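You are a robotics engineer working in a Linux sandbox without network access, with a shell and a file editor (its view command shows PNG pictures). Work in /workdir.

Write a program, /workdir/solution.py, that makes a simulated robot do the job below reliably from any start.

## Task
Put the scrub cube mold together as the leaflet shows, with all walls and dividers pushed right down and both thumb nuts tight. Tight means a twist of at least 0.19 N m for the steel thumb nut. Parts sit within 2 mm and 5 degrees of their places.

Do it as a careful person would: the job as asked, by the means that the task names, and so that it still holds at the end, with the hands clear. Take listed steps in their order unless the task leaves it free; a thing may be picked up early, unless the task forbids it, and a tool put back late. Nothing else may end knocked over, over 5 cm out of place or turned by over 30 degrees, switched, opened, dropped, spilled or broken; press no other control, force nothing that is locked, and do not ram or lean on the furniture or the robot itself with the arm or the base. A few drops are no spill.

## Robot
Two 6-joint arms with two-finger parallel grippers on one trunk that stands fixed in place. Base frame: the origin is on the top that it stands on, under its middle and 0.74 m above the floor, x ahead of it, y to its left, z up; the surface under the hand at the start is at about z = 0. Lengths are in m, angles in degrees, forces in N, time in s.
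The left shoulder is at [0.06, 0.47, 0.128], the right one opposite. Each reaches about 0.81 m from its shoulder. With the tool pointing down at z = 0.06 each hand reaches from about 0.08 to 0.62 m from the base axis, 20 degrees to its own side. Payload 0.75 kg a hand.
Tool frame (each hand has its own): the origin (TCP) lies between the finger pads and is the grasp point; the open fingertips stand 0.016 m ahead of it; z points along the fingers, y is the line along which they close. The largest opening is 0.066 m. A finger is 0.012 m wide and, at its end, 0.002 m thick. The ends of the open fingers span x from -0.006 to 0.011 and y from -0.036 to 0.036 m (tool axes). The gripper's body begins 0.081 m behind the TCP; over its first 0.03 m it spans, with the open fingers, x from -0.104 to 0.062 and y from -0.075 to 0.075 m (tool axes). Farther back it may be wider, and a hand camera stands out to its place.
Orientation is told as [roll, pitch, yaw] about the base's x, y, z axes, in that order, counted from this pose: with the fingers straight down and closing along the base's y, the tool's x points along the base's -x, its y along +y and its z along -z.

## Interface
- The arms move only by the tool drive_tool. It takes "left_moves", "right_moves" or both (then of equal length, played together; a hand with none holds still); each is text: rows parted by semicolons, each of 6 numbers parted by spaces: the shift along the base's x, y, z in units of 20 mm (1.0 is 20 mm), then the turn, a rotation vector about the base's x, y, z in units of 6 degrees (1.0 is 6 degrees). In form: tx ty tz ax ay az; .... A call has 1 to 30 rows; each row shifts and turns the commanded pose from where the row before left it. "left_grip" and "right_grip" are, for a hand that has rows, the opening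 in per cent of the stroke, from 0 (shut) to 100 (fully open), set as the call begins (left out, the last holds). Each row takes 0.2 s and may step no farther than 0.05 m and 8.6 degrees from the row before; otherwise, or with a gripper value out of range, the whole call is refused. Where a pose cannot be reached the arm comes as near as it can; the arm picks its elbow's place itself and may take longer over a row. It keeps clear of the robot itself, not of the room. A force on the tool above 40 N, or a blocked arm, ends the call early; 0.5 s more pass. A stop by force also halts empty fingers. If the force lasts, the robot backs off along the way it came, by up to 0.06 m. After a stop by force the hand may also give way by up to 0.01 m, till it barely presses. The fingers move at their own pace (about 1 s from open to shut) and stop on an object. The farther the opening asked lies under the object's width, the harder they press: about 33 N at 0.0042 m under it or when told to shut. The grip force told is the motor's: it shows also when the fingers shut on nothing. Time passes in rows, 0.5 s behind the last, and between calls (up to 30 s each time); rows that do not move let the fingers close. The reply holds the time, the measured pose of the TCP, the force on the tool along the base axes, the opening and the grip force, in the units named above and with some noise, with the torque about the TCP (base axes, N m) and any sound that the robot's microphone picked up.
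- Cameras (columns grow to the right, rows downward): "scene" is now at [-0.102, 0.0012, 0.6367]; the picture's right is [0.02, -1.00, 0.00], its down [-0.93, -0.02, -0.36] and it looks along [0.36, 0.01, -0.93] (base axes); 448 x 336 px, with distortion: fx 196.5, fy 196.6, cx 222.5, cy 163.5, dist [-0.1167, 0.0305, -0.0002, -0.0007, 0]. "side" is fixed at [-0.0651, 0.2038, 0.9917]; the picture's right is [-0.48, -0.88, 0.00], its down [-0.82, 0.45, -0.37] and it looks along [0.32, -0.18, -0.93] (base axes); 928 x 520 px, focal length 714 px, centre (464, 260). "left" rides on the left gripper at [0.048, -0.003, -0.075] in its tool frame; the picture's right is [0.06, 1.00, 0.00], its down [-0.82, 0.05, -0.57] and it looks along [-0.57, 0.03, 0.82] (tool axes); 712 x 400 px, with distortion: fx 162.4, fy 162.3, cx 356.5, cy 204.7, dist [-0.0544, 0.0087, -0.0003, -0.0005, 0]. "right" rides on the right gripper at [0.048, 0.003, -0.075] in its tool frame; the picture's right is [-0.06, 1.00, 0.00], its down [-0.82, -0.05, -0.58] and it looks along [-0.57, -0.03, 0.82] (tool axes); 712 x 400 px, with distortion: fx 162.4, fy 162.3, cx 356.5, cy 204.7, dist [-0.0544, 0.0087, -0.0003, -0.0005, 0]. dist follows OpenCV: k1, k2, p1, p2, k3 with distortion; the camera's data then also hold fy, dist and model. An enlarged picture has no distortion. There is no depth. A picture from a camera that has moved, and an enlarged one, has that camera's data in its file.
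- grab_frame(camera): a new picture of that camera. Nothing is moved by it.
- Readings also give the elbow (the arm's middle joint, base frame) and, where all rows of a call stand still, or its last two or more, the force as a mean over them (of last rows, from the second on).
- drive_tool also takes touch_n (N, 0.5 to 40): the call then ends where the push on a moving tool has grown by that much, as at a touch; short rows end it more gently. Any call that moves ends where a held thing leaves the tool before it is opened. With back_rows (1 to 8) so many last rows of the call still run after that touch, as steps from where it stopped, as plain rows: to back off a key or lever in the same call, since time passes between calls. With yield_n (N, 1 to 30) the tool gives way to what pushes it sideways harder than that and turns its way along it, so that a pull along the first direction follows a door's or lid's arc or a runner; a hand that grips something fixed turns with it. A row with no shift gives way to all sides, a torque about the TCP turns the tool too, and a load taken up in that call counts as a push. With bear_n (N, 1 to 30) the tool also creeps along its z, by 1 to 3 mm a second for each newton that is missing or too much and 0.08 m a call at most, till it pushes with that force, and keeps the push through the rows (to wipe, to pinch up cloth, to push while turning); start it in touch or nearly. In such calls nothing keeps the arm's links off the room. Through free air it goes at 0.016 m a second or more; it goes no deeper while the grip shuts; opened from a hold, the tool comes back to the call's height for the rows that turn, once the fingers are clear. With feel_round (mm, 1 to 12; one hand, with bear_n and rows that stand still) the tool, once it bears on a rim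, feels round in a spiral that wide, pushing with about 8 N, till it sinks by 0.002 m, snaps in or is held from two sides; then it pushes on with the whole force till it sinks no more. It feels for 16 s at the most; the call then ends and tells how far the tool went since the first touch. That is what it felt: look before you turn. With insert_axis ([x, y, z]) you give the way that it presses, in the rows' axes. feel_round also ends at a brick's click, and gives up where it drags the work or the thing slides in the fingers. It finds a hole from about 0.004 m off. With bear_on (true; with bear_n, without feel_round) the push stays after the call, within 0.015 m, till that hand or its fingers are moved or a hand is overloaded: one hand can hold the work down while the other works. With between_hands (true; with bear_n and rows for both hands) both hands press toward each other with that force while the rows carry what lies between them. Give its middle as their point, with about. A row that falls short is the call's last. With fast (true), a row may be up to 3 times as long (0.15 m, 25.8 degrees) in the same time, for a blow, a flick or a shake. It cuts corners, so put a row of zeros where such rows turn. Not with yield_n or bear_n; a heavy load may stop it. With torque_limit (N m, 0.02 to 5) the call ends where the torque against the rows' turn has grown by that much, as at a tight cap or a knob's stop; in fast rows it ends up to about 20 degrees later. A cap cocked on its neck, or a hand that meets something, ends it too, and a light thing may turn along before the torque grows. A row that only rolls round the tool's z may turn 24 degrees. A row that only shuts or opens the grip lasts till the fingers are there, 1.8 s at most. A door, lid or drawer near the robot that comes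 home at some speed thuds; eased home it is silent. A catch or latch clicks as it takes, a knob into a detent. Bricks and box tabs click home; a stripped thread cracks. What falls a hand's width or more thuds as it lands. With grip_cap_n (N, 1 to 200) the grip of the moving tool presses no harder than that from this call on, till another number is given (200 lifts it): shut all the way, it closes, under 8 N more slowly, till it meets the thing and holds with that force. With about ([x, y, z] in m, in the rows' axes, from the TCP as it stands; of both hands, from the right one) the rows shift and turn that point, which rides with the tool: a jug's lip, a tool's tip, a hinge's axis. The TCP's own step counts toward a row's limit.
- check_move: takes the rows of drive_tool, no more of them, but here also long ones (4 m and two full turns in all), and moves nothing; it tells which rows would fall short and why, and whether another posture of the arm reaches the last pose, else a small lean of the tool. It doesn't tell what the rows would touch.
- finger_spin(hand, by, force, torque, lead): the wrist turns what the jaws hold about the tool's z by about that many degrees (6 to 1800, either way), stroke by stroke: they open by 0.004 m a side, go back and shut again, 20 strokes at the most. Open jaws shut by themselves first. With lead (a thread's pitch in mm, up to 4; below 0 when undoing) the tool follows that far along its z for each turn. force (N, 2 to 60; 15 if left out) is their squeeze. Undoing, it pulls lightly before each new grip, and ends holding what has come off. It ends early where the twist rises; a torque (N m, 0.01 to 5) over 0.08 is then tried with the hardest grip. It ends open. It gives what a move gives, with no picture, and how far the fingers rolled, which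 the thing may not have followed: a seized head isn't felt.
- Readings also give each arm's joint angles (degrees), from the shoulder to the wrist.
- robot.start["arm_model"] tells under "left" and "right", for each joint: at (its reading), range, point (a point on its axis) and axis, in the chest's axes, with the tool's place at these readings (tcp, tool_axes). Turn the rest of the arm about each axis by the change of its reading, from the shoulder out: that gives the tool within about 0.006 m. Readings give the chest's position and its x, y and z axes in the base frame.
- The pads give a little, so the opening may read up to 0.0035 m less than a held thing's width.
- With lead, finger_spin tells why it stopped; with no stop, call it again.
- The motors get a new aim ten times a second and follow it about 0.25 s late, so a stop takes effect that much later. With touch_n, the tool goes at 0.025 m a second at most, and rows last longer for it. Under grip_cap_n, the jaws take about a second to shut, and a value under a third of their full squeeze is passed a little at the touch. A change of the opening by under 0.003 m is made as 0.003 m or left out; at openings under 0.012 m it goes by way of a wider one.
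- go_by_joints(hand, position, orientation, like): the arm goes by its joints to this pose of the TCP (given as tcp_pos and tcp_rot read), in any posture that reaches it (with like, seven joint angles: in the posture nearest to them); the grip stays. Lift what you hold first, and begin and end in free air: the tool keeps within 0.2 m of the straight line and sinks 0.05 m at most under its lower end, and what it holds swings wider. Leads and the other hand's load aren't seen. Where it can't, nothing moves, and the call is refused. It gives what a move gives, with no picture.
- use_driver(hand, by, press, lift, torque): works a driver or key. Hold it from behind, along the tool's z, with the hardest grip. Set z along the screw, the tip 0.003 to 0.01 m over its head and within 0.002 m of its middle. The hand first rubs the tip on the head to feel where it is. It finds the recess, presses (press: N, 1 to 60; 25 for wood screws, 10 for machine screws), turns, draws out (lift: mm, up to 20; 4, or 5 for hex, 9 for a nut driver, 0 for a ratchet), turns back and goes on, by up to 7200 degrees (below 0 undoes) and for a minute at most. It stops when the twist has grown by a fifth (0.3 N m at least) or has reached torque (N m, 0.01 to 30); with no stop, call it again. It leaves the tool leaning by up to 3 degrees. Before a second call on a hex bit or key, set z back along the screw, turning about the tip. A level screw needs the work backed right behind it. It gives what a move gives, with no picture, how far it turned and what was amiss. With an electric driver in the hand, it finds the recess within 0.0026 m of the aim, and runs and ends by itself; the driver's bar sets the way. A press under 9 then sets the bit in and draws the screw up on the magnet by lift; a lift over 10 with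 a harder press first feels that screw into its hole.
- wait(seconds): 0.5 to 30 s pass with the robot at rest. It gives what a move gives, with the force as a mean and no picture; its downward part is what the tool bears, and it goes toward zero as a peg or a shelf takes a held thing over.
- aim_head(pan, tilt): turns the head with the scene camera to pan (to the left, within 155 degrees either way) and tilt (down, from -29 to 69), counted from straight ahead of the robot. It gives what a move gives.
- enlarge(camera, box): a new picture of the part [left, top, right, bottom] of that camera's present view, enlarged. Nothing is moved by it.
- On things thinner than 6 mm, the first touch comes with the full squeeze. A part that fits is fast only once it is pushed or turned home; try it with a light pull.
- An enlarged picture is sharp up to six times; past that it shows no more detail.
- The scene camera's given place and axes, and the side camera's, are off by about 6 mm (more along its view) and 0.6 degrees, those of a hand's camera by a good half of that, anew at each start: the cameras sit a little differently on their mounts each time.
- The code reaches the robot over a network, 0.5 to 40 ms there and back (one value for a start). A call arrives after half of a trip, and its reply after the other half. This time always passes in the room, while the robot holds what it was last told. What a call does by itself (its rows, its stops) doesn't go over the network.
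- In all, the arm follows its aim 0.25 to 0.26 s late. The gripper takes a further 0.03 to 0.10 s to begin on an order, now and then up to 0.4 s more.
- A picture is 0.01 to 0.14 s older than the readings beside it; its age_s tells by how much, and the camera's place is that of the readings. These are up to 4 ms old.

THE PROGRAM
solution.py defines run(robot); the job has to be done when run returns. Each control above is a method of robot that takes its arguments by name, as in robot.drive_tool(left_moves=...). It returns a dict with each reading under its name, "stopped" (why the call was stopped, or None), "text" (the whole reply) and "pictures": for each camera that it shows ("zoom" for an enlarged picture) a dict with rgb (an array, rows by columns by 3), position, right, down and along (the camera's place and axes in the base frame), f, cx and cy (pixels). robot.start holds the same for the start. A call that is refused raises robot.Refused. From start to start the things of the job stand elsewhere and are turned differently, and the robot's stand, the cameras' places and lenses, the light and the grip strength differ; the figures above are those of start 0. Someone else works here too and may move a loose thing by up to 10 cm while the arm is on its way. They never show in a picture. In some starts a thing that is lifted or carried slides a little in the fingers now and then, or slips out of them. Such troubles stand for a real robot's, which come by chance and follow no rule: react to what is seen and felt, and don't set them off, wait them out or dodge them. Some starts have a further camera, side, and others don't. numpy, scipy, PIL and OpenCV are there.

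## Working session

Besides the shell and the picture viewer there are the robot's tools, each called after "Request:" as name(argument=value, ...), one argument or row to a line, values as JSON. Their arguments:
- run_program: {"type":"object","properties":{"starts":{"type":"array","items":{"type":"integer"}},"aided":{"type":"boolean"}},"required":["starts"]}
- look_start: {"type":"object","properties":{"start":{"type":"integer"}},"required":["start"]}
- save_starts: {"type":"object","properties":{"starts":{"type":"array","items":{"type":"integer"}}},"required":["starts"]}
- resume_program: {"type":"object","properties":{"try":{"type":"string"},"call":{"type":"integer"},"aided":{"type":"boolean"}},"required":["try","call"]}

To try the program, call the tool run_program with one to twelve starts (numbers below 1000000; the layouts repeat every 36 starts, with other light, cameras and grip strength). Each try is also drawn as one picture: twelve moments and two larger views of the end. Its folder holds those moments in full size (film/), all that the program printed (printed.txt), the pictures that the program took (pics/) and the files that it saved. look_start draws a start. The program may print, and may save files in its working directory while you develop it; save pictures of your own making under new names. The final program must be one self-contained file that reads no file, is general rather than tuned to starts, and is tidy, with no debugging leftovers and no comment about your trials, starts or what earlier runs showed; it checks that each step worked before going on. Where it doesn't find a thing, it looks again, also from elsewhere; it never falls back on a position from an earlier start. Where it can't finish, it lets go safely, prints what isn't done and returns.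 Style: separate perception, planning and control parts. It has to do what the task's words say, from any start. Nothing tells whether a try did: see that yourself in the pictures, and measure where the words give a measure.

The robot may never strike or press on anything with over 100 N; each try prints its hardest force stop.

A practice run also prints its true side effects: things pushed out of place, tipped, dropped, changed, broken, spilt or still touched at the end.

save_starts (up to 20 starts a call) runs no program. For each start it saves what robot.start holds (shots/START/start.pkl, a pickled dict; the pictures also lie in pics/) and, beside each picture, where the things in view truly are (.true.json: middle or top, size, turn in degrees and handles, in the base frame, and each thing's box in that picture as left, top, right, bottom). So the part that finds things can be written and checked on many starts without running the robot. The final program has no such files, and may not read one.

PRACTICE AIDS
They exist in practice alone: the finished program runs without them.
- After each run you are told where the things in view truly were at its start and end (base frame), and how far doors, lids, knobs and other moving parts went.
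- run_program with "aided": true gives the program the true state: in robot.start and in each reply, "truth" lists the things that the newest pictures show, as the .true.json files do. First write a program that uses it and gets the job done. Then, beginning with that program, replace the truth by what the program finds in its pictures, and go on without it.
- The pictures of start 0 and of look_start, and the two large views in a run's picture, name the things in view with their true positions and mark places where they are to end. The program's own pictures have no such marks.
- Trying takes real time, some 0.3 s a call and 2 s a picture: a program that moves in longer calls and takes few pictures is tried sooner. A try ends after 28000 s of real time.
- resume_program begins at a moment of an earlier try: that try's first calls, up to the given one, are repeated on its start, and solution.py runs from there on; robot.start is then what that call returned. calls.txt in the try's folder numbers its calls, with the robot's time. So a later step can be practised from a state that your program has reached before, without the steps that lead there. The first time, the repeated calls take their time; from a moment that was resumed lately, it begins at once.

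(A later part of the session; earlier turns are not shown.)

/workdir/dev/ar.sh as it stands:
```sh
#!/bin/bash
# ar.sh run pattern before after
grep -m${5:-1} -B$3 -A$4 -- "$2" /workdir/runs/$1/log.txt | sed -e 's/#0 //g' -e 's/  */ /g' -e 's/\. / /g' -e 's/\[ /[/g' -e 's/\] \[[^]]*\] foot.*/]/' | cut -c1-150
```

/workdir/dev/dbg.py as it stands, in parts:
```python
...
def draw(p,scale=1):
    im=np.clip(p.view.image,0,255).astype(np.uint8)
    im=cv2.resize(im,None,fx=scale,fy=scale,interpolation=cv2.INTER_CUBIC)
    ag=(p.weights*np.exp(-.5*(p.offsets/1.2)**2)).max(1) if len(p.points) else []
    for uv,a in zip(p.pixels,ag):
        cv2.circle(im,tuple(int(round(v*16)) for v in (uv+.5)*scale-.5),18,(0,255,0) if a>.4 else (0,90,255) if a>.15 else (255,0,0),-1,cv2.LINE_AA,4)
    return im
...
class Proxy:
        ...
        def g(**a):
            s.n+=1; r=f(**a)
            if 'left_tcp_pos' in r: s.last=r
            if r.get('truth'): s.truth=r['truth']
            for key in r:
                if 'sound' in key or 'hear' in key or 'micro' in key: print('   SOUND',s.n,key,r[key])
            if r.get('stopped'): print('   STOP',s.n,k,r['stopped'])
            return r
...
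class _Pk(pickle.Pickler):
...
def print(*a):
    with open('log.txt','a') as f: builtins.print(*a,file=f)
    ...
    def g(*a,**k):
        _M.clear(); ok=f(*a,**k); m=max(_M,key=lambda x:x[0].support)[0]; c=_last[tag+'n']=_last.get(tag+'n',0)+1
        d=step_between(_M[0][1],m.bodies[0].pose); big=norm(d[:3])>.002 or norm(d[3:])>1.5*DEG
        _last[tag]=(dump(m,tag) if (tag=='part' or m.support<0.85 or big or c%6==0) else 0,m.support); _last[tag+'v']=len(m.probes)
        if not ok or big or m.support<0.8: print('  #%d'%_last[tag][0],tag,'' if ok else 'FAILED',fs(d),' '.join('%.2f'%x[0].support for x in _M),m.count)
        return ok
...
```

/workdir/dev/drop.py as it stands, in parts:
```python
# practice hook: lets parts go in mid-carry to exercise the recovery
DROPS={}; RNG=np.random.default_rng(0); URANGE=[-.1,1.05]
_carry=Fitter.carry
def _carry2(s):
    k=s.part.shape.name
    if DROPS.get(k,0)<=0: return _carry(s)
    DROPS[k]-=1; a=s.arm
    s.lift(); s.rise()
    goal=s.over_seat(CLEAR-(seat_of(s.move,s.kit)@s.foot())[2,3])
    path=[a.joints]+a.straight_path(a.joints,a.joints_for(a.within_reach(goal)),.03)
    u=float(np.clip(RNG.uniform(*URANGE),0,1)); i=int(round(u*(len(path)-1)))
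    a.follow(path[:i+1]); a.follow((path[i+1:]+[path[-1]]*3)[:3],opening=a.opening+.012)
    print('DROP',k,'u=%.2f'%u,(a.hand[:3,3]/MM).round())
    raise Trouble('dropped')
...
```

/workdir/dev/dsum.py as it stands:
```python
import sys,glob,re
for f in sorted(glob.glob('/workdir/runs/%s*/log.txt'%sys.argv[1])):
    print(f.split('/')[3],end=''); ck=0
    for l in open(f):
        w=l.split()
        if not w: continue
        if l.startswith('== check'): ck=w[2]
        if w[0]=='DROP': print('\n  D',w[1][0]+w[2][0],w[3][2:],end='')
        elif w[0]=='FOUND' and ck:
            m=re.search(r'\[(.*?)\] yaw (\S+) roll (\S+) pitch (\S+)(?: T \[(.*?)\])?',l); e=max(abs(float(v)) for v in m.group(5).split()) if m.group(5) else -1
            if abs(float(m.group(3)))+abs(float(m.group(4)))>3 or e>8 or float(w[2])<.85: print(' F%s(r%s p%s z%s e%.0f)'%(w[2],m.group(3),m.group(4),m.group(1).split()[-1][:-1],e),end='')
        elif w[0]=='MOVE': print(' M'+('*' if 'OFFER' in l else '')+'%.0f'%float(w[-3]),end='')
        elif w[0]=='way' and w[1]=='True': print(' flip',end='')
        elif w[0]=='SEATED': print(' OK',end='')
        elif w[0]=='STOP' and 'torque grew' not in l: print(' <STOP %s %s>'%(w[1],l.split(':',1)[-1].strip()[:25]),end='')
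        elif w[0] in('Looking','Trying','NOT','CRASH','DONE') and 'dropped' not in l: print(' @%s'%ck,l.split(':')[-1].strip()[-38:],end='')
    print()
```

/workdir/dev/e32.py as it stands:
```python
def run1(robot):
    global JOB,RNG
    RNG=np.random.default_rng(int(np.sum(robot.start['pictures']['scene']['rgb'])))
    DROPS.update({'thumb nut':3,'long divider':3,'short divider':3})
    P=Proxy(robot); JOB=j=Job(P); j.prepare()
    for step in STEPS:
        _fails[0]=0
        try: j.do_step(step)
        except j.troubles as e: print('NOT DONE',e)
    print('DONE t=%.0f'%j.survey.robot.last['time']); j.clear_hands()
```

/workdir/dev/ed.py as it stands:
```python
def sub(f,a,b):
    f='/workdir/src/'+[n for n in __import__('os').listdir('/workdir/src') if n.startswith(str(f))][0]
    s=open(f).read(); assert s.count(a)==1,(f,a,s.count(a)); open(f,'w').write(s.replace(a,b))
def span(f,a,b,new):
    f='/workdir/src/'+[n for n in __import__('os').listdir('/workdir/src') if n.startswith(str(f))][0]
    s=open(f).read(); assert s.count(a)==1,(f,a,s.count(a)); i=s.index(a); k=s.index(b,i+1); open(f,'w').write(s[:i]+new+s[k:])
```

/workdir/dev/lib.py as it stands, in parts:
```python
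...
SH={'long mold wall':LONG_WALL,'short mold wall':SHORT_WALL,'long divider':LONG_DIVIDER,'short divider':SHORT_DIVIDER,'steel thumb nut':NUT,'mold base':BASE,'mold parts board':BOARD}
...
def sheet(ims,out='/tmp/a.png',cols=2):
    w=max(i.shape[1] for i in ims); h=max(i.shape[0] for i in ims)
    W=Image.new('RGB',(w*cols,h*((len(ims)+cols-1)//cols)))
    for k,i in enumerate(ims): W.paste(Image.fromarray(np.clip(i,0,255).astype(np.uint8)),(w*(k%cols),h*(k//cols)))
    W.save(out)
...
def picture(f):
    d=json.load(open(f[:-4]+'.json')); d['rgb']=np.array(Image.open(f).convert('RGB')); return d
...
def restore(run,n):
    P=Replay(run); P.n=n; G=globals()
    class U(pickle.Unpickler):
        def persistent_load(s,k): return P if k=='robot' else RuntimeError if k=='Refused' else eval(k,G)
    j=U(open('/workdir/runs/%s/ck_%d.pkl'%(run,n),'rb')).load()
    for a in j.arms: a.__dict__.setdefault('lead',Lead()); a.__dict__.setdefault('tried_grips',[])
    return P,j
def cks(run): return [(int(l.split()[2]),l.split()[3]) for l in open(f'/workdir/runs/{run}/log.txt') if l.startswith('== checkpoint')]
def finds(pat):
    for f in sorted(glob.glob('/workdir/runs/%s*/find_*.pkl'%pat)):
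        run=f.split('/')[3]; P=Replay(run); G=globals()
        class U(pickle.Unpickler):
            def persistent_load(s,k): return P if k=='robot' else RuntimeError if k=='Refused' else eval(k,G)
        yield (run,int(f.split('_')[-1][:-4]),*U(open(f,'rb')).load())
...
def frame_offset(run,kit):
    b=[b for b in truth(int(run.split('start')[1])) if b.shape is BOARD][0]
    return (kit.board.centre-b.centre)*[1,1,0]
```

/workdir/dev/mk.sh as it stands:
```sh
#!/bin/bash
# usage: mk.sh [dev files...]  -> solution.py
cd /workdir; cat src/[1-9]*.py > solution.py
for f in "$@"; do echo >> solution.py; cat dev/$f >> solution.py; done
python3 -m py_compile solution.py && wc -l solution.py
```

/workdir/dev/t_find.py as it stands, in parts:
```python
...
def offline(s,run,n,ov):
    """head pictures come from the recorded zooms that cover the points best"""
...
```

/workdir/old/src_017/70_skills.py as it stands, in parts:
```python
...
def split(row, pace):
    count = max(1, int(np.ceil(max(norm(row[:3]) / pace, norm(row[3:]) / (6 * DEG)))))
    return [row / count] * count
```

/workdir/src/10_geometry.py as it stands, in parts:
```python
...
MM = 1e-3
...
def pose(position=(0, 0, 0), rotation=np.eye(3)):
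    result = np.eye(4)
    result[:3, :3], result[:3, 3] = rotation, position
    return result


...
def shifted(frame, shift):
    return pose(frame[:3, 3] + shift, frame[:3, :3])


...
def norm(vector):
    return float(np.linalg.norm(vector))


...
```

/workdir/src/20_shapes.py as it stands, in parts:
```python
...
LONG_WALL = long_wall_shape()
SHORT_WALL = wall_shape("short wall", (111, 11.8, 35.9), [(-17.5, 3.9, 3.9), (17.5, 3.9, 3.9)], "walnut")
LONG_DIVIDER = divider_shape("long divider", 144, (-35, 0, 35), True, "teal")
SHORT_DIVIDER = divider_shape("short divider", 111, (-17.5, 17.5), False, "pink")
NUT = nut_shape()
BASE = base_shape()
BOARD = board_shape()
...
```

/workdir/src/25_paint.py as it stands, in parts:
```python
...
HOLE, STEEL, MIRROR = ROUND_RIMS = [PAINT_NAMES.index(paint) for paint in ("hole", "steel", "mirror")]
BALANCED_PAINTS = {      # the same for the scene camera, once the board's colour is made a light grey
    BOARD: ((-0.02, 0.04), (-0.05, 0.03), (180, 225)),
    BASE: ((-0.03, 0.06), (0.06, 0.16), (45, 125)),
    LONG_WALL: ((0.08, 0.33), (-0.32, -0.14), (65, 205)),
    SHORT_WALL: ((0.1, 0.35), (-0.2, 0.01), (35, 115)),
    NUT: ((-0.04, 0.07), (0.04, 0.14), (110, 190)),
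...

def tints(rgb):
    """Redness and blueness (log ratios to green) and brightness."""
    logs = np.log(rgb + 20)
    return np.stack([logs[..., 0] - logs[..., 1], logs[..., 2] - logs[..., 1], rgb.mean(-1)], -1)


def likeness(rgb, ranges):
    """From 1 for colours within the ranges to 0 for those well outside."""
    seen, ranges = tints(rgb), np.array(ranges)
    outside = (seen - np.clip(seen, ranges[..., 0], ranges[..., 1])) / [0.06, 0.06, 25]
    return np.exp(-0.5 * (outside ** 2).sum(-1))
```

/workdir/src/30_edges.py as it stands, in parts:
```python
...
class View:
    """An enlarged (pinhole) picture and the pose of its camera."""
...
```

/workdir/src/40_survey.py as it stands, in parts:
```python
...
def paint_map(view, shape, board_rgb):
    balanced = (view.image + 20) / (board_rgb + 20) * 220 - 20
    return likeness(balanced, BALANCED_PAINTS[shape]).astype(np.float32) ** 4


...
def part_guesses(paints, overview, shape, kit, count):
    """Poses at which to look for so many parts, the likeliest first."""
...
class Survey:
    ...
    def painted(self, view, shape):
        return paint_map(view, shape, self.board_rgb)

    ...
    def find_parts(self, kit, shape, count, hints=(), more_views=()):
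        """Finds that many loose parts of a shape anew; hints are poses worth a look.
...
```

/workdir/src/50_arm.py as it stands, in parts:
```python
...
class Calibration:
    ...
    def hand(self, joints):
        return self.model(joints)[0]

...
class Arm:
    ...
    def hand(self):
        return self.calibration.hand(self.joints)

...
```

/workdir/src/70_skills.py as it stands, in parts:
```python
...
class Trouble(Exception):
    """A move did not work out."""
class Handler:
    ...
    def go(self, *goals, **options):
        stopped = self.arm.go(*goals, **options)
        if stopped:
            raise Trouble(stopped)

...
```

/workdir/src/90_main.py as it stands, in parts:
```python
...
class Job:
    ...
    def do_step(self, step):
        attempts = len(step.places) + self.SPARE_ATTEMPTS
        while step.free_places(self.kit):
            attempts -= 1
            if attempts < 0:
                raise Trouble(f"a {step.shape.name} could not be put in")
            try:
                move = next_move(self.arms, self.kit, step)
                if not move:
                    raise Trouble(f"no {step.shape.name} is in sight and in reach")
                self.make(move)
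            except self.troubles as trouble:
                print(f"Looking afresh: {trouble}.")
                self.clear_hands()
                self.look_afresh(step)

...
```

```bash
cd /workdir; cat > /tmp/e.py <<'E'
exec(open('/workdir/dev/ed.py').read())
span(25,'BALANCED_PAINTS = {','def tints(','''BALANCED_PAINTS = {      # narrower ranges, in shade and light, once the board's colour is made a light grey
    BOARD: [((-0.02, 0.04), (-0.05, 0.03), (180, 225))],
    BASE: [((-0.03, 0.06), (0.06, 0.16), (45, 125))],
    LONG_WALL: [((0.08, 0.33), (-0.32, -0.14), (65, 205))],
    SHORT_WALL: [((0.1, 0.35), (-0.2, 0.01), (35, 115))],
    NUT: [((-0.04, 0.07), (0.04, 0.14), (110, 190))],
    LONG_DIVIDER: [((-0.8, -0.25), (-0.05, 0.15), (45, 160)), ((-0.86, -0.4), (0.1, 0.24), (120, 180))],
    SHORT_DIVIDER: [((0.28, 0.6), (0.04, 0.22), (65, 180)), ((0.04, 0.3), (0.19, 0.32), (165, 245))],
}


''')
sub(40,'''    return likeness(balanced, BALANCED_PAINTS[shape]).astype(np.float32) ** 4''','''    return np.max([likeness(balanced, ranges) for ranges in BALANCED_PAINTS[shape]], axis=0).astype(np.float32) ** 4''')
E
python3 /tmp/e.py; cat > /tmp/t13.py <<'E'
exec(open('/workdir/dev/lib.py').read())
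import os
for f in sorted(glob.glob('/workdir/runs/03[1345]*/log.txt')):
    run=f.split('/')[3]; P,j=restore(run,cks(run)[0][0]); s=j.survey; kit=j.kit; loose=kit.loose
    c=int([l for l in open(f) if l.startswith('SURVEY short divider')][0].split()[4][1:].split('..')[0])+1
    v=View(picture(P.z[c])); v.pose=v.pose@s.correction; o=[]
    for sh,n in ((LONG_DIVIDER,2),(SHORT_DIVIDER,3)):
        kit.loose=[p for p in loose if p.shape is not sh]
        G=part_guesses({v:s.painted(v,sh)},v,sh,kit,n)
        o.append(''.join(str(min([i for i,g in enumerate(G) if g[2,2]>.9 and norm(g[:3,3]-p.centre)<.01],default='-')) for p in loose if p.shape is sh))
    print(run[1:3]+':'+run[9:],*o,end=' | ')
E
cat > dev/t_find2.py <<'E'
__name__='x'
exec(open('/workdir/dev/t_find.py').read())
last=None
for run,n,s,kit,shape,count,hints,views,ov,T in sorted(finds(sys.argv[1]),key=lambda e:e[:2]):
    if len(sys.argv)>2 and str(n) not in sys.argv[2:] and shape.name not in sys.argv[2:]: continue
    off=frame_offset(run,kit); TT=[t for t in T if SH.get(t['name']) is shape and all(norm(t['centre']+off-p.centre)>.004 for p in kit.placed)]
    key=str([np.round(t['centre'],2) for t in TT])
    if key==last: continue
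    last=key; offline(s,run,n,ov); EX=[]; ex=s.examine
    s.examine=lambda *a:(EX.append(ex(*a)),EX[-1])[1]
    s.find_parts(kit,shape,count,hints,views); M=[m for m in EX if m.found in kit.loose]; o=[]
    for t in TT:
        m=min(M,key=lambda m:norm(m.found.centre-off-t['centre']),default=None); d=norm(m.found.centre-off-t['centre'])/MM if m else 99
        o.append('%.2f d%.0f t%.0f/%d'%(m.support,d,np.degrees(np.arccos(np.clip(m.found.pose[2,2],-1,1))),t['tilt']) if d<8 else 'MISS %s %d'%(t['centre'],t['tilt']))
    print(run[9:],n,len(M),'/',count,' | '.join(o),flush=True)
E
(python3 /tmp/t13.py > /tmp/o1; for s in 57 60; do python3 dev/t_find2.py 035_start$s 'short divider'; done >> /tmp/o1) & for s in 50 51 55; do python3 dev/t_find2.py 035_start$s 'short divider'; done > /tmp/o2; wait; cat /tmp/o1 /tmp/o2
```

```text
57 1429 3 / 3 0.85 d3 t0/0 | 0.77 d2 t0/0 | 0.92 d2 t87/88
57 1572 3 / 3 0.87 d2 t0/0 | 0.99 d2 t90/90 | 0.88 d2 t82/83
57 1711 2 / 3 0.96 d2 t90/90 | 0.95 d2 t90/90 | MISS [0.281, -0.051, 0.039] 84
57 1848 3 / 3 0.98 d2 t92/90 | 0.97 d3 t85/84 | 0.78 d1 t84/82
57 1985 3 / 3 0.97 d2 t91/90 | 0.95 d3 t90/90 | 0.77 d1 t83/82
60 977 3 / 3 0.94 d2 t89/90 | 0.82 d1 t2/3 | 0.90 d1 t2/2
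60 1117 2 / 3 MISS [0.298, 0.103, 0.075] 90 | 0.88 d1 t90/90 | 0.91 d2 t2/2
60 1245 2 / 3 MISS [0.298, 0.104, 0.075] 90 | 0.91 d2 t90/90 | 0.94 d2 t95/95
60 1421 2 / 3 MISS [0.297, 0.104, 0.075] 90 | 0.90 d1 t90/90 | 0.91 d2 t36/36
60 1604 1 / 2 MISS [0.298, 0.103, 0.075] 90 | 0.90 d1 t90/90
50 879 3 / 3 0.87 d2 t2/3 | 0.83 d3 t3/3 | 0.97 d1 t90/90
50 1012 2 / 3 0.89 d2 t2/3 | 0.91 d1 t79/80 | MISS [0.257, 0.002, 0.067] 90
51 1309 3 / 3 0.95 d1 t91/90 | 0.83 d1 t5/5 | 0.82 d1 t5/5
51 1567 3 / 3 0.75 d1 t90/90 | 0.82 d1 t2/2 | 0.93 d1 t93/93
51 1834 2 / 2 0.96 d1 t89/90 | 0.99 d1 t3/3
51 1911 1 / 1 0.96 d1 t89/90
55 957 3 / 3 0.85 d2 t0/0 | 0.80 d1 t4/5 | 0.99 d1 t0/0
55 1037 2 / 2 0.93 d1 t90/90 | 0.82 d1 t4/5
55 1153 1 / 2 MISS [0.241, 0.061, 0.074] 90 | 0.90 d1 t92/90Traceback (most recent call last):
  File "/tmp/t13.py", line 9, in <module>
    G=part_guesses({v:s.painted(v,sh)},v,sh,kit,n)
                      ~~~~~~~~~^^^^^^
  File "/workdir/src/40_survey.py", line 190, in painted
    return paint_map(view, shape, self.board_rgb)
                                  ^^^^^^^^^^^^^^
AttributeError: 'Survey' object has no attribute 'board_rgb'
```

```bash
cd /workdir; sed -i 's/v.pose=v.pose@s.correction; o=\[\]/v.pose=v.pose@s.correction; o=[]; s.board_rgb=board_colour(v,kit.base)/' /tmp/t13.py; python3 /tmp/t13.py > /tmp/o1 &
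cat > /tmp/t14.py <<'E'
__name__='x'
exec(open('/workdir/dev/t_find.py').read())
ims=[]
for pat,N,c in (('035_start60',1117,[0.298, 0.103, 0.075]),('035_start55',1153,[0.241, 0.061, 0.074])):
  for run,n,s,kit,shape,count,hints,views,ov,T in finds(pat):
    if n!=N: continue
    off=frame_offset(run,kit); offline(s,run,n,ov); EX=[]; ex=s.examine
    s.examine=lambda *a:(EX.append(ex(*a)),EX[-1])[1]
    s.find_parts(kit,shape,count,(),views)
    M=sorted([m for m in EX if norm(m.found.centre-off-c)<.03],key=lambda m:-m.support)
    for m in M: print(EX.index(m),'%.2f'%m.support,(m.found.centre-off-c)/MM,m.found.pose[2,:3])
    ims+=[draw(p) for p in (M or EX)[0].probes]+[np.dstack([s.painted(ov,shape)*255]*3)]
sheet(ims)
E
python3 /tmp/t14.py; wait; cat /tmp/o1
```

```text
0 0.88 [-3.53 -8.99  3.08] [-0.    1.   -0.01]
14 0.88 [-3.64 -8.84  3.04] [ 0. -1.  0.]
6 0.88 [-3.66 -8.89  3.03] [-0. -1.  0.]
1 0.84 [-3.06 -8.6   2.87] [-0.02  0.99  0.1 ]
2 0.63 [-4.02 -1.53  3.86] [0.   1.   0.01]
4 0.63 [-4.03 -1.47  3.92] [-0.   -1.    0.01]
7 0.61 [-4.24 -1.56  4.08] [0.   1.   0.03]
3 0.61 [-4.56 -1.58  4.54] [-0.   -1.    0.05]
5 0.46 [ -3.99 -20.37  -0.71] [ 0.46 -0.66 -0.59]
23 0.44 [-3.94 21.22  7.58] [-0.12 -0.06  0.99]
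11 0.40 [ -2.24 -20.69  -2.54] [-0.17 -0.99 -0.03]
9 0.39 [ 2.16 17.04 15.23] [-0.47  0.69 -0.55]
12 0.37 [-2.54  5.17  4.2 ] [ 0.23  0.83 -0.5 ]
17 0.31 [  4.8   -8.55 -14.49] [0.03 0.   1.  ]
8 0.31 [-2.31 -8.22 -0.63] [-0.34 -0.57  0.75]
21 0.21 [-6.15 -9.47 20.79] [0. 0. 1.]
1 0.75 [-0.24 -0.33  0.74] [-0.02  1.   -0.03]
4 0.71 [-0.2  -0.25  0.53] [-0.01  1.    0.01]
11 0.71 [-0.12 -0.25  0.26] [ 0. -1. -0.]
17 0.54 [ 19.8    5.82 -14.67] [-0.07 -0.01  1.  ]
8 0.47 [-0.44  3.26 -1.54] [-0.06  0.98 -0.18]
5 0.43 [19.27 11.18  6.05] [-0.03  0.96 -0.28]
12 0.43 [ -1.38   8.16 -17.58] [-0.12 -0.    0.99]
31:10 01 012 | 31:26 01 120 | 31:42 01 012 | 31:52 10 012 | 31:53 01 012 | 31:58 10 012 | 31:63 01 102 | 31:66 10 012 | 31:67 01 102 | 31:69 10 012 | 33:36 10 012 | 33:37 10 103 | 33:39 01 012 | 33:40 01 012 | 33:44 01 012 | 33:45 10 012 | 33:48 10 102 | 33:49 10 012 | 34:50 10 012 | 34:51 10 012 | 34:55 01 012 | 34:56 01 012 | 34:57 10 012 | 34:60 10 012 | 35:50 01 012 | 35:51 10 012 | 35:55 01 012 | 35:56 01 012 | 35:57 01 012 | 35:60 10 012 | 
```

View /tmp/a.png

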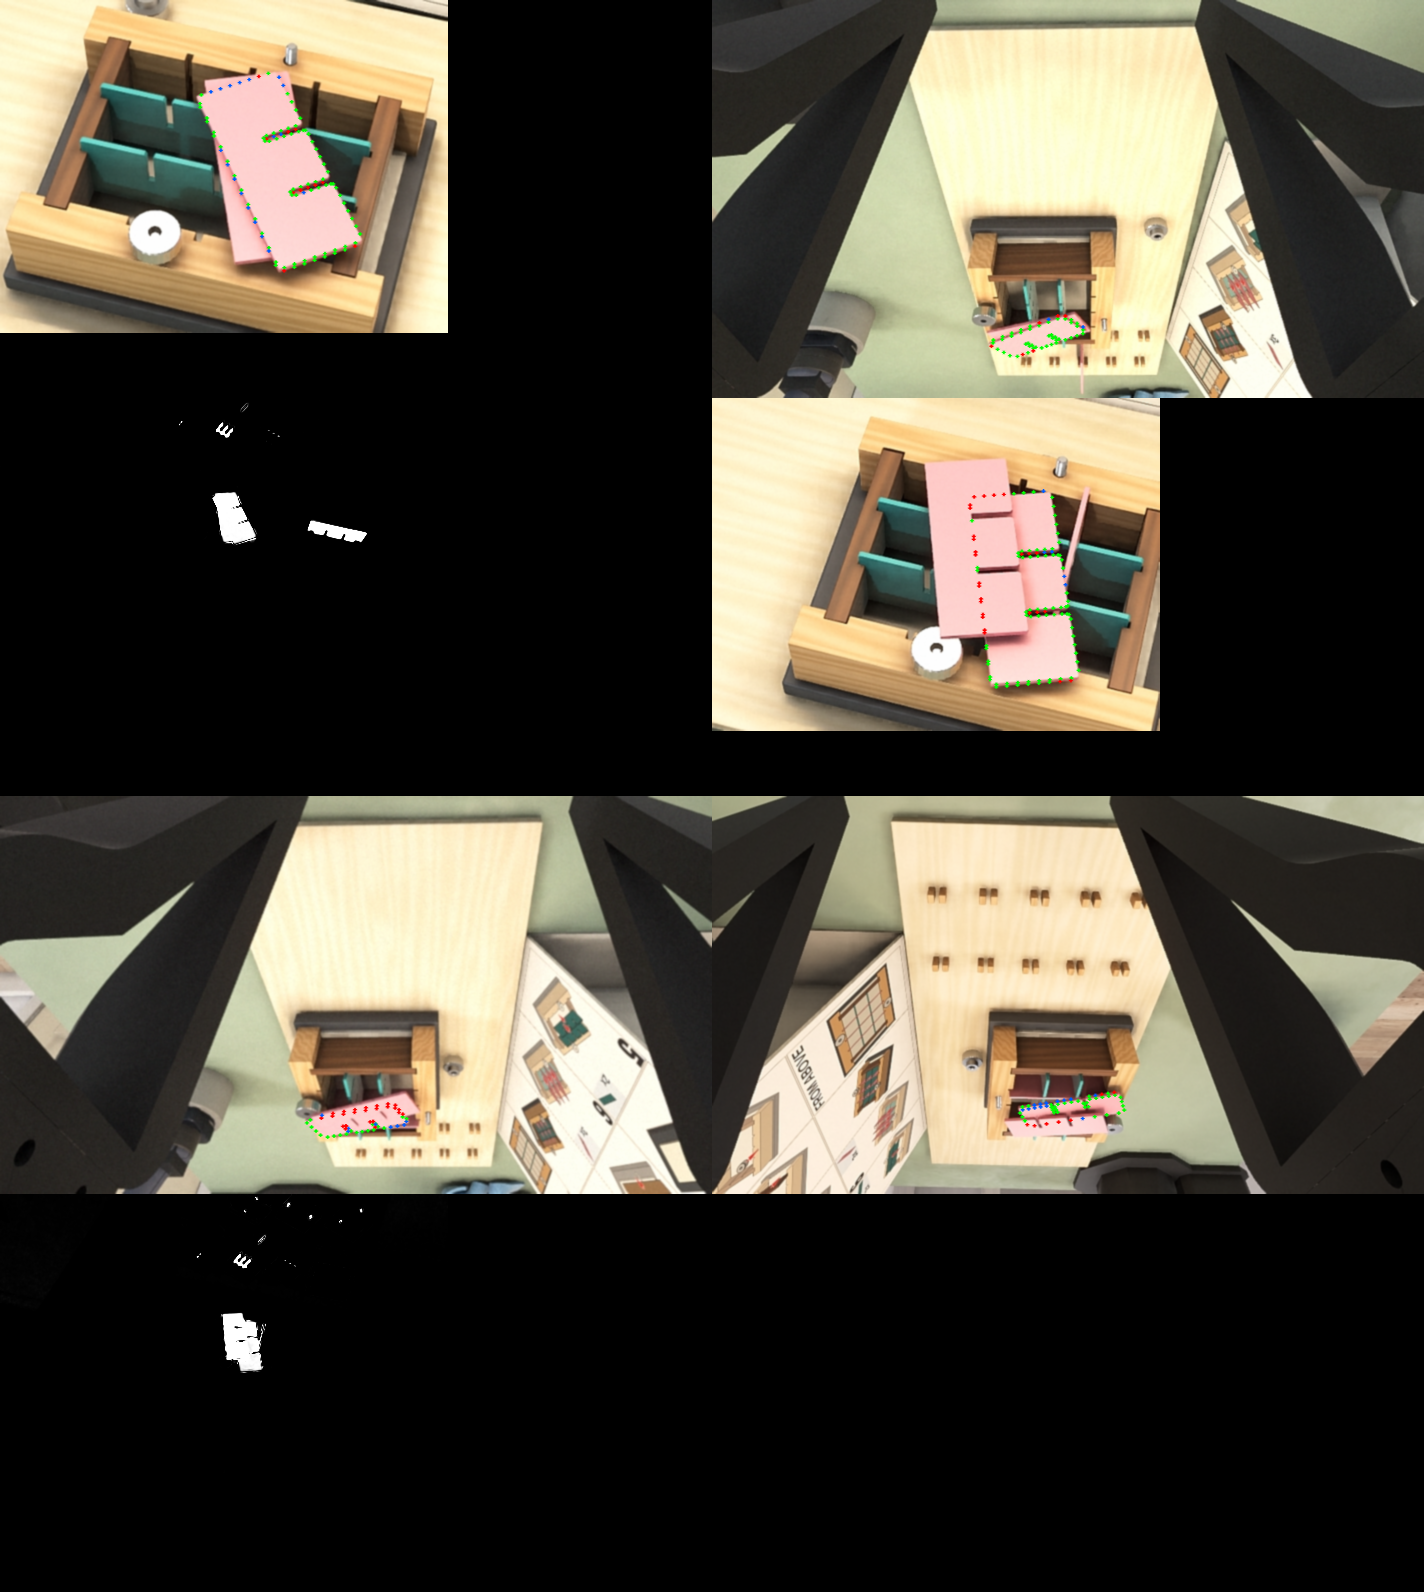

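```bash
cd /workdir; python3 - <<'E'
s=open('dev/drop.py').read()
s=s.replace("""    if DROPS.get(k,0)<=0: return _carry(s)
    DROPS[k]-=1; a=s.arm
""","""    if DROPS.get(k,0)<=0 or _dropped[0]==len(s.kit.placed): return _carry(s)
    DROPS[k]-=1; a=s.arm; _dropped[0]=len(s.kit.placed)
    if RNG.uniform()<EARLY:
        h=RNG.uniform(0,.06); s.go(shifted(a.hand,Z*(.02+h)),pace=.01); a.go(shifted(a.hand,Z*.03),pace=.01,opening=a.opening+.008)
        print('DROP',k,'u=h%.0f'%(20+h/MM),(a.hand[:3,3]/MM).round()); raise Trouble('dropped')
""").replace("URANGE=[-.1,1.05]","URANGE=[0,1.05]; EARLY=.6; _dropped=[-1]")
open('dev/drop.py','w').write(s)
E
sed -i "s/DROPS.update(.*/DROPS.update({'long wall':1,'short wall':2,'thumb nut':2,'long divider':2,'short divider':3})/" dev/e32.py; dev/mk.sh dbg.py drop.py e32.py; cp src/*.py old/c12/
```

```text
2265 solution.py
```

Request:
run_program(
  starts=[38,46,61,64,65,68],
  aided=true,
)

```text
start 38: the program ran to its end; ended at 1273 s after 1596 calls; force stops 3, the hardest at 43 N; side effects: none; picture: runs/039_start38/film.png
truly, at the start (base frame, m): long mold wall middle [0.382, 0.307, 0.029], turned -90.0 degrees; short mold wall middle [0.257, 0.307, 0.027], turned -90.0 degrees; long divider middle [0.341, -0.15, 0.031], turned -90.0 degrees; long mold wall middle [0.32, 0.307, 0.029], turned -90.0 degrees; short mold wall middle [0.029, 0.197, 0.018], turned -87.0 degrees; long divider middle [0.386, -0.15, 0.031], turned -90.0 degrees; short divider middle [0.208, -0.15, 0.031], turned -90.0 degrees; short divider middle [0.253, -0.15, 0.031], turned -90.0 degrees; short divider middle [0.296, -0.15, 0.031], turned -90.0 degrees; steel thumb nut middle [0.395, 0.029, 0.017], turned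 163.0 degrees; steel thumb nut middle [0.385, 0.168, 0.017], turned -22.0 degrees; mold leaflet middle [0.52, 0.075, 0.133], turned -90.0 degrees; mold base middle [0.257, 0.075, 0.043], turned -90.0 degrees; mold parts board middle [0.287, 0.075, 0.011], turned -90.0 degrees
truly, at the end (base frame, m): long mold wall middle [0.32, 0.075, 0.045], turned -91.0 degrees; short mold wall middle [0.257, 0.15, 0.047], turned 0.0 degrees; long divider middle [0.275, 0.075, 0.051], turned 90.0 degrees; long mold wall middle [0.194, 0.075, 0.045], turned 90.0 degrees; short mold wall middle [0.063, 0.197, 0.006], turned -97.0 degrees; long divider middle [0.24, 0.076, 0.051], turned 90.0 degrees; short divider middle [0.257, 0.11, 0.051], turned 0.0 degrees; short divider middle [0.269, -0.049, 0.011], turned 0.0 degrees; short divider middle [0.257, 0.075, 0.051], turned 180.0 degrees; steel thumb nut middle [0.323, 0.058, 0.073], turned 38.0 degrees; steel thumb nut middle [0.191, 0.093, 0.073], turned 154.0 degrees

start 46: the program ran to its end; ended at 1140 s after 1379 calls; force stops 0; side effects: none; picture: runs/039_start46/film.png
truly, at the start (base frame, m): long mold wall middle [0.432, 0.357, 0.029], turned -90.0 degrees; short mold wall middle [0.307, 0.357, 0.027], turned -90.0 degrees; long divider middle [0.391, -0.1, 0.031], turned -90.0 degrees; long mold wall middle [0.37, 0.357, 0.029], turned -90.0 degrees; short mold wall middle [0.209, 0.401, 0.027], turned -132.0 degrees; long divider middle [0.436, -0.1, 0.031], turned -90.0 degrees; short divider middle [0.258, -0.1, 0.031], turned -90.0 degrees; short divider middle [0.303, -0.1, 0.031], turned -90.0 degrees; short divider middle [0.346, -0.1, 0.031], turned -90.0 degrees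; steel thumb nut middle [0.419, 0.074, 0.017], turned -65.0 degrees; steel thumb nut middle [0.44, 0.204, 0.017], turned -38.0 degrees; mold base middle [0.307, 0.125, 0.043], turned -90.0 degrees; mold parts board middle [0.337, 0.125, 0.011], turned -90.0 degrees; mold leaflet middle [0.57, 0.125, 0.133], turned -90.0 degrees
truly, at the end (base frame, m): long mold wall middle [0.243, 0.126, 0.045], turned 89.0 degrees; short mold wall middle [0.307, 0.2, 0.047], turned -1.0 degrees; long divider middle [0.289, 0.125, 0.051], turned -90.0 degrees; long mold wall middle [0.37, 0.125, 0.045], turned -90.0 degrees; short mold wall middle [0.306, 0.051, 0.047], turned 179.0 degrees; long divider middle [0.324, 0.125, 0.051], turned -90.0 degrees; short divider middle [0.306, 0.09, 0.051], turned 179.0 degrees; short divider middle [0.307, 0.125, 0.051], turned -1.0 degrees; short divider middle [0.307, 0.16, 0.051], turned -1.0 degrees; steel thumb nut middle [0.373, 0.108, 0.073], turned -28.0 degrees; steel thumb nut middle [0.241, 0.143, 0.073], turned 101.0 degrees

start 61: the program ran to its end; ended at 1054 s after 1302 calls; force stops 0; side effects: none; picture: runs/039_start61/film.png
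truly, at the start (base frame, m): long mold wall middle [0.382, 0.307, 0.029], turned -90.0 degrees; short mold wall middle [0.246, 0.265, 0.027], turned -92.0 degrees; long divider middle [0.341, -0.15, 0.031], turned -90.0 degrees; long mold wall middle [0.32, 0.307, 0.029], turned -90.0 degrees; short mold wall middle [0.185, 0.289, 0.027], turned -74.0 degrees; long divider middle [0.386, -0.15, 0.031], turned -90.0 degrees; short divider middle [0.208, -0.15, 0.031], turned -90.0 degrees; short divider middle [0.253, -0.15, 0.031], turned -90.0 degrees; short divider middle [0.296, -0.15, 0.031], turned -90.0 degrees; steel thumb nut middle [0.384, 0.04, 0.017], turned 0.0 degrees; steel thumb nut middle [0.384, 0.11, 0.017], turned 0.0 degrees; mold base middle [0.257, 0.075, 0.043], turned -90.0 degrees; mold parts board middle [0.287, 0.075, 0.011], turned -90.0 degrees; mold leaflet middle [0.53, 0.051, 0.133], turned -91.0 degrees
truly, at the end (base frame, m): long mold wall middle [0.194, 0.074, 0.045], turned 89.0 degrees; short mold wall middle [0.257, 0.0, 0.047], turned -180.0 degrees; long divider middle [0.275, 0.074, 0.051], turned 90.0 degrees; long mold wall middle [0.32, 0.074, 0.045], turned -90.0 degrees; short mold wall middle [0.257, 0.149, 0.047], turned 0.0 degrees; long divider middle [0.239, 0.074, 0.051], turned 90.0 degrees; short divider middle [0.257, 0.074, 0.051], turned 0.0 degrees; short divider middle [0.257, 0.109, 0.051], turned -180.0 degrees; short divider middle [0.257, 0.039, 0.051], turned -180.0 degrees; steel thumb nut middle [0.399, -0.048, 0.017], turned 0.0 degrees; steel thumb nut middle [0.191, 0.092, 0.073], turned -41.0 degrees

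start 64: the program ran to its end; ended at 1645 s after 1638 calls; force stops 1, the hardest at 40 N; side effects: none; picture: runs/039_start64/film.png
truly, at the start (base frame, m): long mold wall middle [0.432, 0.357, 0.029], turned -90.0 degrees; short mold wall middle [0.307, 0.357, 0.027], turned -90.0 degrees; long divider middle [0.391, -0.1, 0.031], turned -90.0 degrees; long mold wall middle [0.37, 0.357, 0.029], turned -90.0 degrees; short mold wall middle [0.227, 0.43, 0.027], turned -64.0 degrees; long divider middle [0.436, -0.1, 0.031], turned -90.0 degrees; short divider middle [0.258, -0.1, 0.031], turned -90.0 degrees; short divider middle [0.303, -0.1, 0.031], turned -90.0 degrees; short divider middle [0.346, -0.1, 0.031], turned -90.0 degrees; steel thumb nut middle [0.434, 0.09, 0.017], turned 0.0 degrees; steel thumb nut middle [0.441, 0.211, 0.017], turned 152.0 degrees; mold base middle [0.307, 0.125, 0.043], turned -90.0 degrees; mold parts board middle [0.337, 0.125, 0.011], turned -90.0 degrees; mold leaflet middle [0.575, 0.136, 0.133], turned -91.0 degrees
truly, at the end (base frame, m): long mold wall middle [0.241, 0.128, 0.045], turned 89.0 degrees; short mold wall middle [0.303, 0.054, 0.047], turned -180.0 degrees; long divider middle [0.286, 0.128, 0.051], turned -91.0 degrees; long mold wall middle [0.367, 0.129, 0.045], turned -90.0 degrees; short mold wall middle [0.304, 0.203, 0.047], turned 0.0 degrees; long divider middle [0.423, -0.056, 0.021], turned -115.0 degrees; short divider middle [0.303, 0.093, 0.051], turned 0.0 degrees; short divider middle [0.304, 0.163, 0.051], turned -180.0 degrees; short divider middle [0.304, 0.128, 0.051], turned -180.0 degrees; steel thumb nut middle [0.238, 0.146, 0.073], turned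 157.0 degrees; steel thumb nut middle [0.37, 0.111, 0.073], turned -165.0 degrees

start 65: the program ran to its end; ended at 1041 s after 1227 calls; force stops 0; side effects: none; picture: runs/039_start65/film.png
truly, at the start (base frame, m): long mold wall middle [0.432, 0.307, 0.029], turned -90.0 degrees; short mold wall middle [0.297, 0.285, 0.027], turned -110.0 degrees; long divider middle [0.391, -0.15, 0.031], turned -90.0 degrees; long mold wall middle [0.37, 0.307, 0.029], turned -90.0 degrees; short mold wall middle [0.214, 0.329, 0.027], turned -87.0 degrees; long divider middle [0.436, -0.15, 0.031], turned -90.0 degrees; short divider middle [0.258, -0.15, 0.031], turned -90.0 degrees; short divider middle [0.303, -0.15, 0.031], turned -90.0 degrees; short divider middle [0.346, -0.15, 0.031], turned -90.0 degrees; steel thumb nut middle [0.434, 0.04, 0.017], turned 0.0 degrees; steel thumb nut middle [0.434, 0.11, 0.017], turned 0.0 degrees; mold base middle [0.307, 0.075, 0.043], turned -90.0 degrees; mold parts board middle [0.337, 0.075, 0.011], turned -90.0 degrees; mold leaflet middle [0.582, 0.068, 0.133], turned -91.0 degrees
truly, at the end (base frame, m): long mold wall middle [0.369, 0.077, 0.045], turned -89.0 degrees; short mold wall middle [0.307, 0.001, 0.047], turned -179.0 degrees; long divider middle [0.288, 0.076, 0.051], turned 90.0 degrees; long mold wall middle [0.243, 0.075, 0.045], turned 90.0 degrees; short mold wall middle [0.306, 0.151, 0.047], turned 1.0 degrees; long divider middle [0.323, 0.076, 0.051], turned -90.0 degrees; short divider middle [0.306, 0.076, 0.051], turned 1.0 degrees; short divider middle [0.306, 0.111, 0.051], turned 1.0 degrees; short divider middle [0.306, 0.041, 0.051], turned 1.0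 degrees; steel thumb nut middle [0.372, 0.059, 0.073], turned 153.0 degrees; steel thumb nut middle [0.24, 0.093, 0.073], turned -100.0 degrees

start 68: the program ran to its end; ended at 1282 s after 1581 calls; force stops 0; side effects: none; picture: runs/039_start68/film.png
truly, at the start (base frame, m): long mold wall middle [0.432, 0.357, 0.029], turned -90.0 degrees; short mold wall middle [0.307, 0.357, 0.027], turned -90.0 degrees; long divider middle [0.391, -0.1, 0.031], turned -90.0 degrees; long mold wall middle [0.37, 0.357, 0.029], turned -90.0 degrees; short mold wall middle [0.106, 0.282, 0.018], turned 78.0 degrees; long divider middle [0.436, -0.1, 0.031], turned -90.0 degrees; short divider middle [0.258, -0.1, 0.031], turned -90.0 degrees; short divider middle [0.303, -0.1, 0.031], turned -90.0 degrees; short divider middle [0.346, -0.1, 0.031], turned -90.0 degrees; steel thumb nut middle [0.434, 0.09, 0.017], turned 0.0 degrees; steel thumb nut middle [0.443, 0.184, 0.017], turned -50.0 degrees; mold base middle [0.307, 0.125, 0.043], turned -90.0 degrees; mold parts board middle [0.337, 0.125, 0.011], turned -90.0 degrees; mold leaflet middle [0.57, 0.125, 0.133], turned -90.0 degrees
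truly, at the end (base frame, m): long mold wall middle [0.244, 0.124, 0.045], turned 90.0 degrees; short mold wall middle [0.306, 0.2, 0.047], turned 0.0 degrees; long divider middle [0.324, 0.125, 0.051], turned -90.0 degrees; long mold wall middle [0.37, 0.125, 0.045], turned -90.0 degrees; short mold wall middle [0.106, 0.282, 0.018], turned 78.0 degrees; long divider middle [0.289, 0.125, 0.051], turned 90.0 degrees; short divider middle [0.307, 0.09, 0.051], turned -180.0 degrees; short divider middle [0.307, 0.125, 0.051], turned 0.0 degrees; short divider middle [0.307, 0.16, 0.051], turned 0.0 degrees; steel thumb nut middle [0.241, 0.142, 0.073], turned 141.0 degrees; steel thumb nut middle [0.373, 0.108, 0.073], turned -156.0 degrees
```

```bash
cd /workdir; python3 dev/dsum.py 039 | sed -e 's/ommanded pose is now the measured one.//g; s/ F[0-9.]*(r-\?[0-9] p-\?[0-9] z[0-9]* e1\?[0-9])//g; s/is in sight and in reach/NONE/g' | cut -c1-330
```

```text
039_start38 M0
  D lw h36 M0 OK M0 OK M0
  D sw h64 M0 OK M0
  D sw h51 @390 o short wall NONE. @455 o short wall NONE. F0.73(r4 p-0 z27 e302) M0 @520 the short wall is not where it was. F0.72(r4 p-0 z27 e302) M0 @595 the short wall is not where it was. @598 NOT DONE too many troubles M0 OK M0
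  D tn h61 M1 OK M1
  D ld 0.96 F1.00(r91 p-0 z30 e3) M*4 @908 ers did not close on the long divider. F1.00(r91 p-0 z30 e4) F0.95(r-145 p-1 z12 e19) M*4 OK M*45 @1039 the long divider is not where it was. M1
  D ld 0.01 M1 OK M1
  D sd 0.34 F1.00(r-87 p2 z26 e4) M*1 OK M1
  D sd 0.93 F0.92(r90 p-0 z66 e4) M*1 OK M15
  D sd 0.57 F0.99(r88 p-0 z11 e4) M*8 <STOP 1483 the force on the tool pas> @1475  F0.99(r88 p-0 z11 e4) M*8 <STOP 1516 the force on the tool pas> @1508  F0.99(r90 p0 z11 e4) M*7 @1541 and does not get to the short divider. F0.99(r91 p-1 z10 e4) M*7 <STOP 1590 the force on the tool pas> @1578  @1591 NOT DONE too many troubles @1
039_start46 M0
  D lw 0.78 F0.96(r-90 p0 z41 e3) M*7 OK M0 OK M2
  D sw h34 M0 OK M3
  D sw 0.40 M2 OK M0 @407 the thumb nut is not where it was. M0
  D tn h55 M0 OK M0
  D tn 0.95 M-500 OK M5
  D ld 0.88 F0.89(r-0 p-17 z71 e2) M0 OK M5
  D ld h75 M4 OK M2
  D sd h45 M3 OK M4
  D sd 0.71 F0.99(r94 p-7 z72 e2) M*4 @1131 rs did not close on the short divider. F0.99(r94 p-7 z72 e3) M*4 OK M4
  D sd 0.18 F0.96(r90 p-8 z21 e3) M*1 OK @1339 DONE t=1133
039_start61 M0
  D lw 0.29 F0.94(r99 p5 z26 e0) M*4 OK M0 OK M0
  D sw 0.06 F0.96(r90 p-0 z16 e1) M0 OK M*1
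  D sw h52 F0.97(r-17 p-20 z66 e2) M0 OK M0 @428 the thumb nut is not where it was. M0
  D tn h46 M0 OK @636 no thumb nut NONE. @670 no thumb nut NONE. @700 no thumb nut NONE. @730 no thumb nut NONE. @730 NOT DONE too many troubles M1
  D ld h41 M1 OK M2
  D ld 0.62 F0.94(r-103 p-4 z21 e4) M*1 OK M1
  D sd h42 M1 OK M4
  D sd 0.31 F0.96(r88 p0 z12 e4) M*1 OK M6
  D sd 0.24 F0.92(r-106 p0 z19 e6) M*1 OK @1261 DONE t=1048
039_start64 M0
  D lw 0.55 F0.93(r-45 p0 z31 e2) M0 OK M*16 <STOP 180 the force on the tool pas> @172  F0.98(r-90 p0 z21 e3) M*7 OK M0
  D sw h43 F0.95(r-89 p0 z16 e3) M0 OK M*5
  D sw 1.00 F0.97(r0 p14 z67 e3) M0 OK M0
  D tn 0.37 M0 OK M0
  D tn 1.00 F0.95(r0 p2 z4 e115) M0 @749 the thumb nut does not run down. F0.90(r-179 p1 z74 e3) M*8 M0 OK M5
  D ld h41 M5 OK M8
  D ld 0.10 F0.99(r68 p1 z20 e4) M*3 @1186 hand does not get to the long divider. F0.99(r-68 p-0 z20 e4) M*2 @1222 ers did not close on the long divider. F0.97(r-61 p-0 z22 e3) M*3 @1259 hand does not get to the long divider. F0.99(r-63 p-0 z23 e4) M*5 @1295 hand does not get to the long divider. @1308 NOT DONE too many troubles
  D sd 0.45 F0.95(r80 p-5 z21 e4) M*1 OK M4
  D sd 0.42 F0.98(r91 p-0 z12 e4) M*4 OK @1597 DONE t=1638
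039_start65 M0
  D lw h21 M0 OK M0 OK M0
  D sw h53 F0.96(r90 p-0 z16 e4) M0 OK M*1
  D sw 0.39 F0.96(r-2 p25 z69 e2) M1 OK M1
  D tn h26 M0 OK M2
  D tn h40 M2 OK M2
  D ld h44 M2 OK M3
  D ld 0.28 F0.97(r90 p5 z17 e3) M*1 OK M4
  D sd h42 M4 OK M5
  D sd h60 M7 OK M10
  D sd h55 M8 OK @1186 DONE t=1034
039_start68 M0
  D lw 0.54 F0.92(r-90 p-0 z21 e4) M0 OK M*7 OK M0
  D sw h43 M0 OK @409 o short wall NONE. @478 o short wall NONE. @543 o short wall NONE. @608 o short wall NONE. @608 NOT DONE too many troubles M0
  D tn 0.43 M0 @673 the thumb nut is not where it was. M0 OK M0
  D tn h75 M0 OK M4
  D ld h30 M4 OK M7
  D ld 0.10 F0.98(r67 p0 z19 e3) M*12 @1119 ers did not close on the long divider. F0.93(r90 p0 z22 e3) M*0 OK M2
  D sd h54 M3 OK M4
  D sd h74 M4 OK M5
  D sd 0.83 F0.96(r81 p10 z24 e4) M*1 OK @1529 DONE t=1276
```

```bash
cd /workdir; dev/ar.sh 039_start61 "no thumb nut" 0 7 | tail -5; cat > /tmp/t14.py <<'E'
__name__='x'
exec(open('/workdir/dev/t_find.py').read())
ims=[]
for pat,N,c in (('039_start38',400,[0.063, 0.197, 0.006]),('039_start68',420,[0.106, 0.282, 0.018])):
    run,n,s,kit,shape,count,hints,views,ov,T=min(finds(pat),key=lambda e:abs(e[1]-N))
    off=frame_offset(run,kit); offline(s,run,n,ov); EX=[]; ex=s.examine
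    s.examine=lambda *a:(EX.append(ex(*a)),EX[-1])[1]
    s.find_parts(kit,shape,count,(),views)
    M=sorted([m for m in EX if norm(m.found.centre-off-c)<.03],key=lambda m:-m.support)
    for m in M: print(EX.index(m),'%.2f'%m.support,(m.found.centre-off-c)/MM,m.found.pose[2,:3])
    ims+=[draw(p) for p in (M or EX)[0].probes]
sheet(ims,cols=3)
E
python3 /tmp/t14.py
```

```text
SURVEY thumb nut 1 c645..670 rest 0.94 0.76 0.73 0.70 0.70
 FOUND #121 0.94 [396 -49 18.] yaw -0 roll 0 pitch -0 T [3.3 0.7 -0.6]
 TRUE [([0.399, -0.048, 0.017], 0.0, 0), ([0.191, 0.092, 0.073], -42.0, 0)]
== checkpoint 670 thumb nut t=559
Looking afresh: no thumb nut is in sight and in reach.
7 0.69 [0.54 1.   0.06] [ 0. -1. -0.]
8 0.47 [ -8.38   1.85 -10.65] [0.01 0.17 0.98]
10 0.38 [ 6.96 -1.14 10.18] [-0.13 -0.    0.99]
7 0.66 [ 0.24 -0.12  0.01] [0. 0. 1.]
8 0.38 [11.02 -2.29  9.34] [ 0.01  0.99 -0.16]
```

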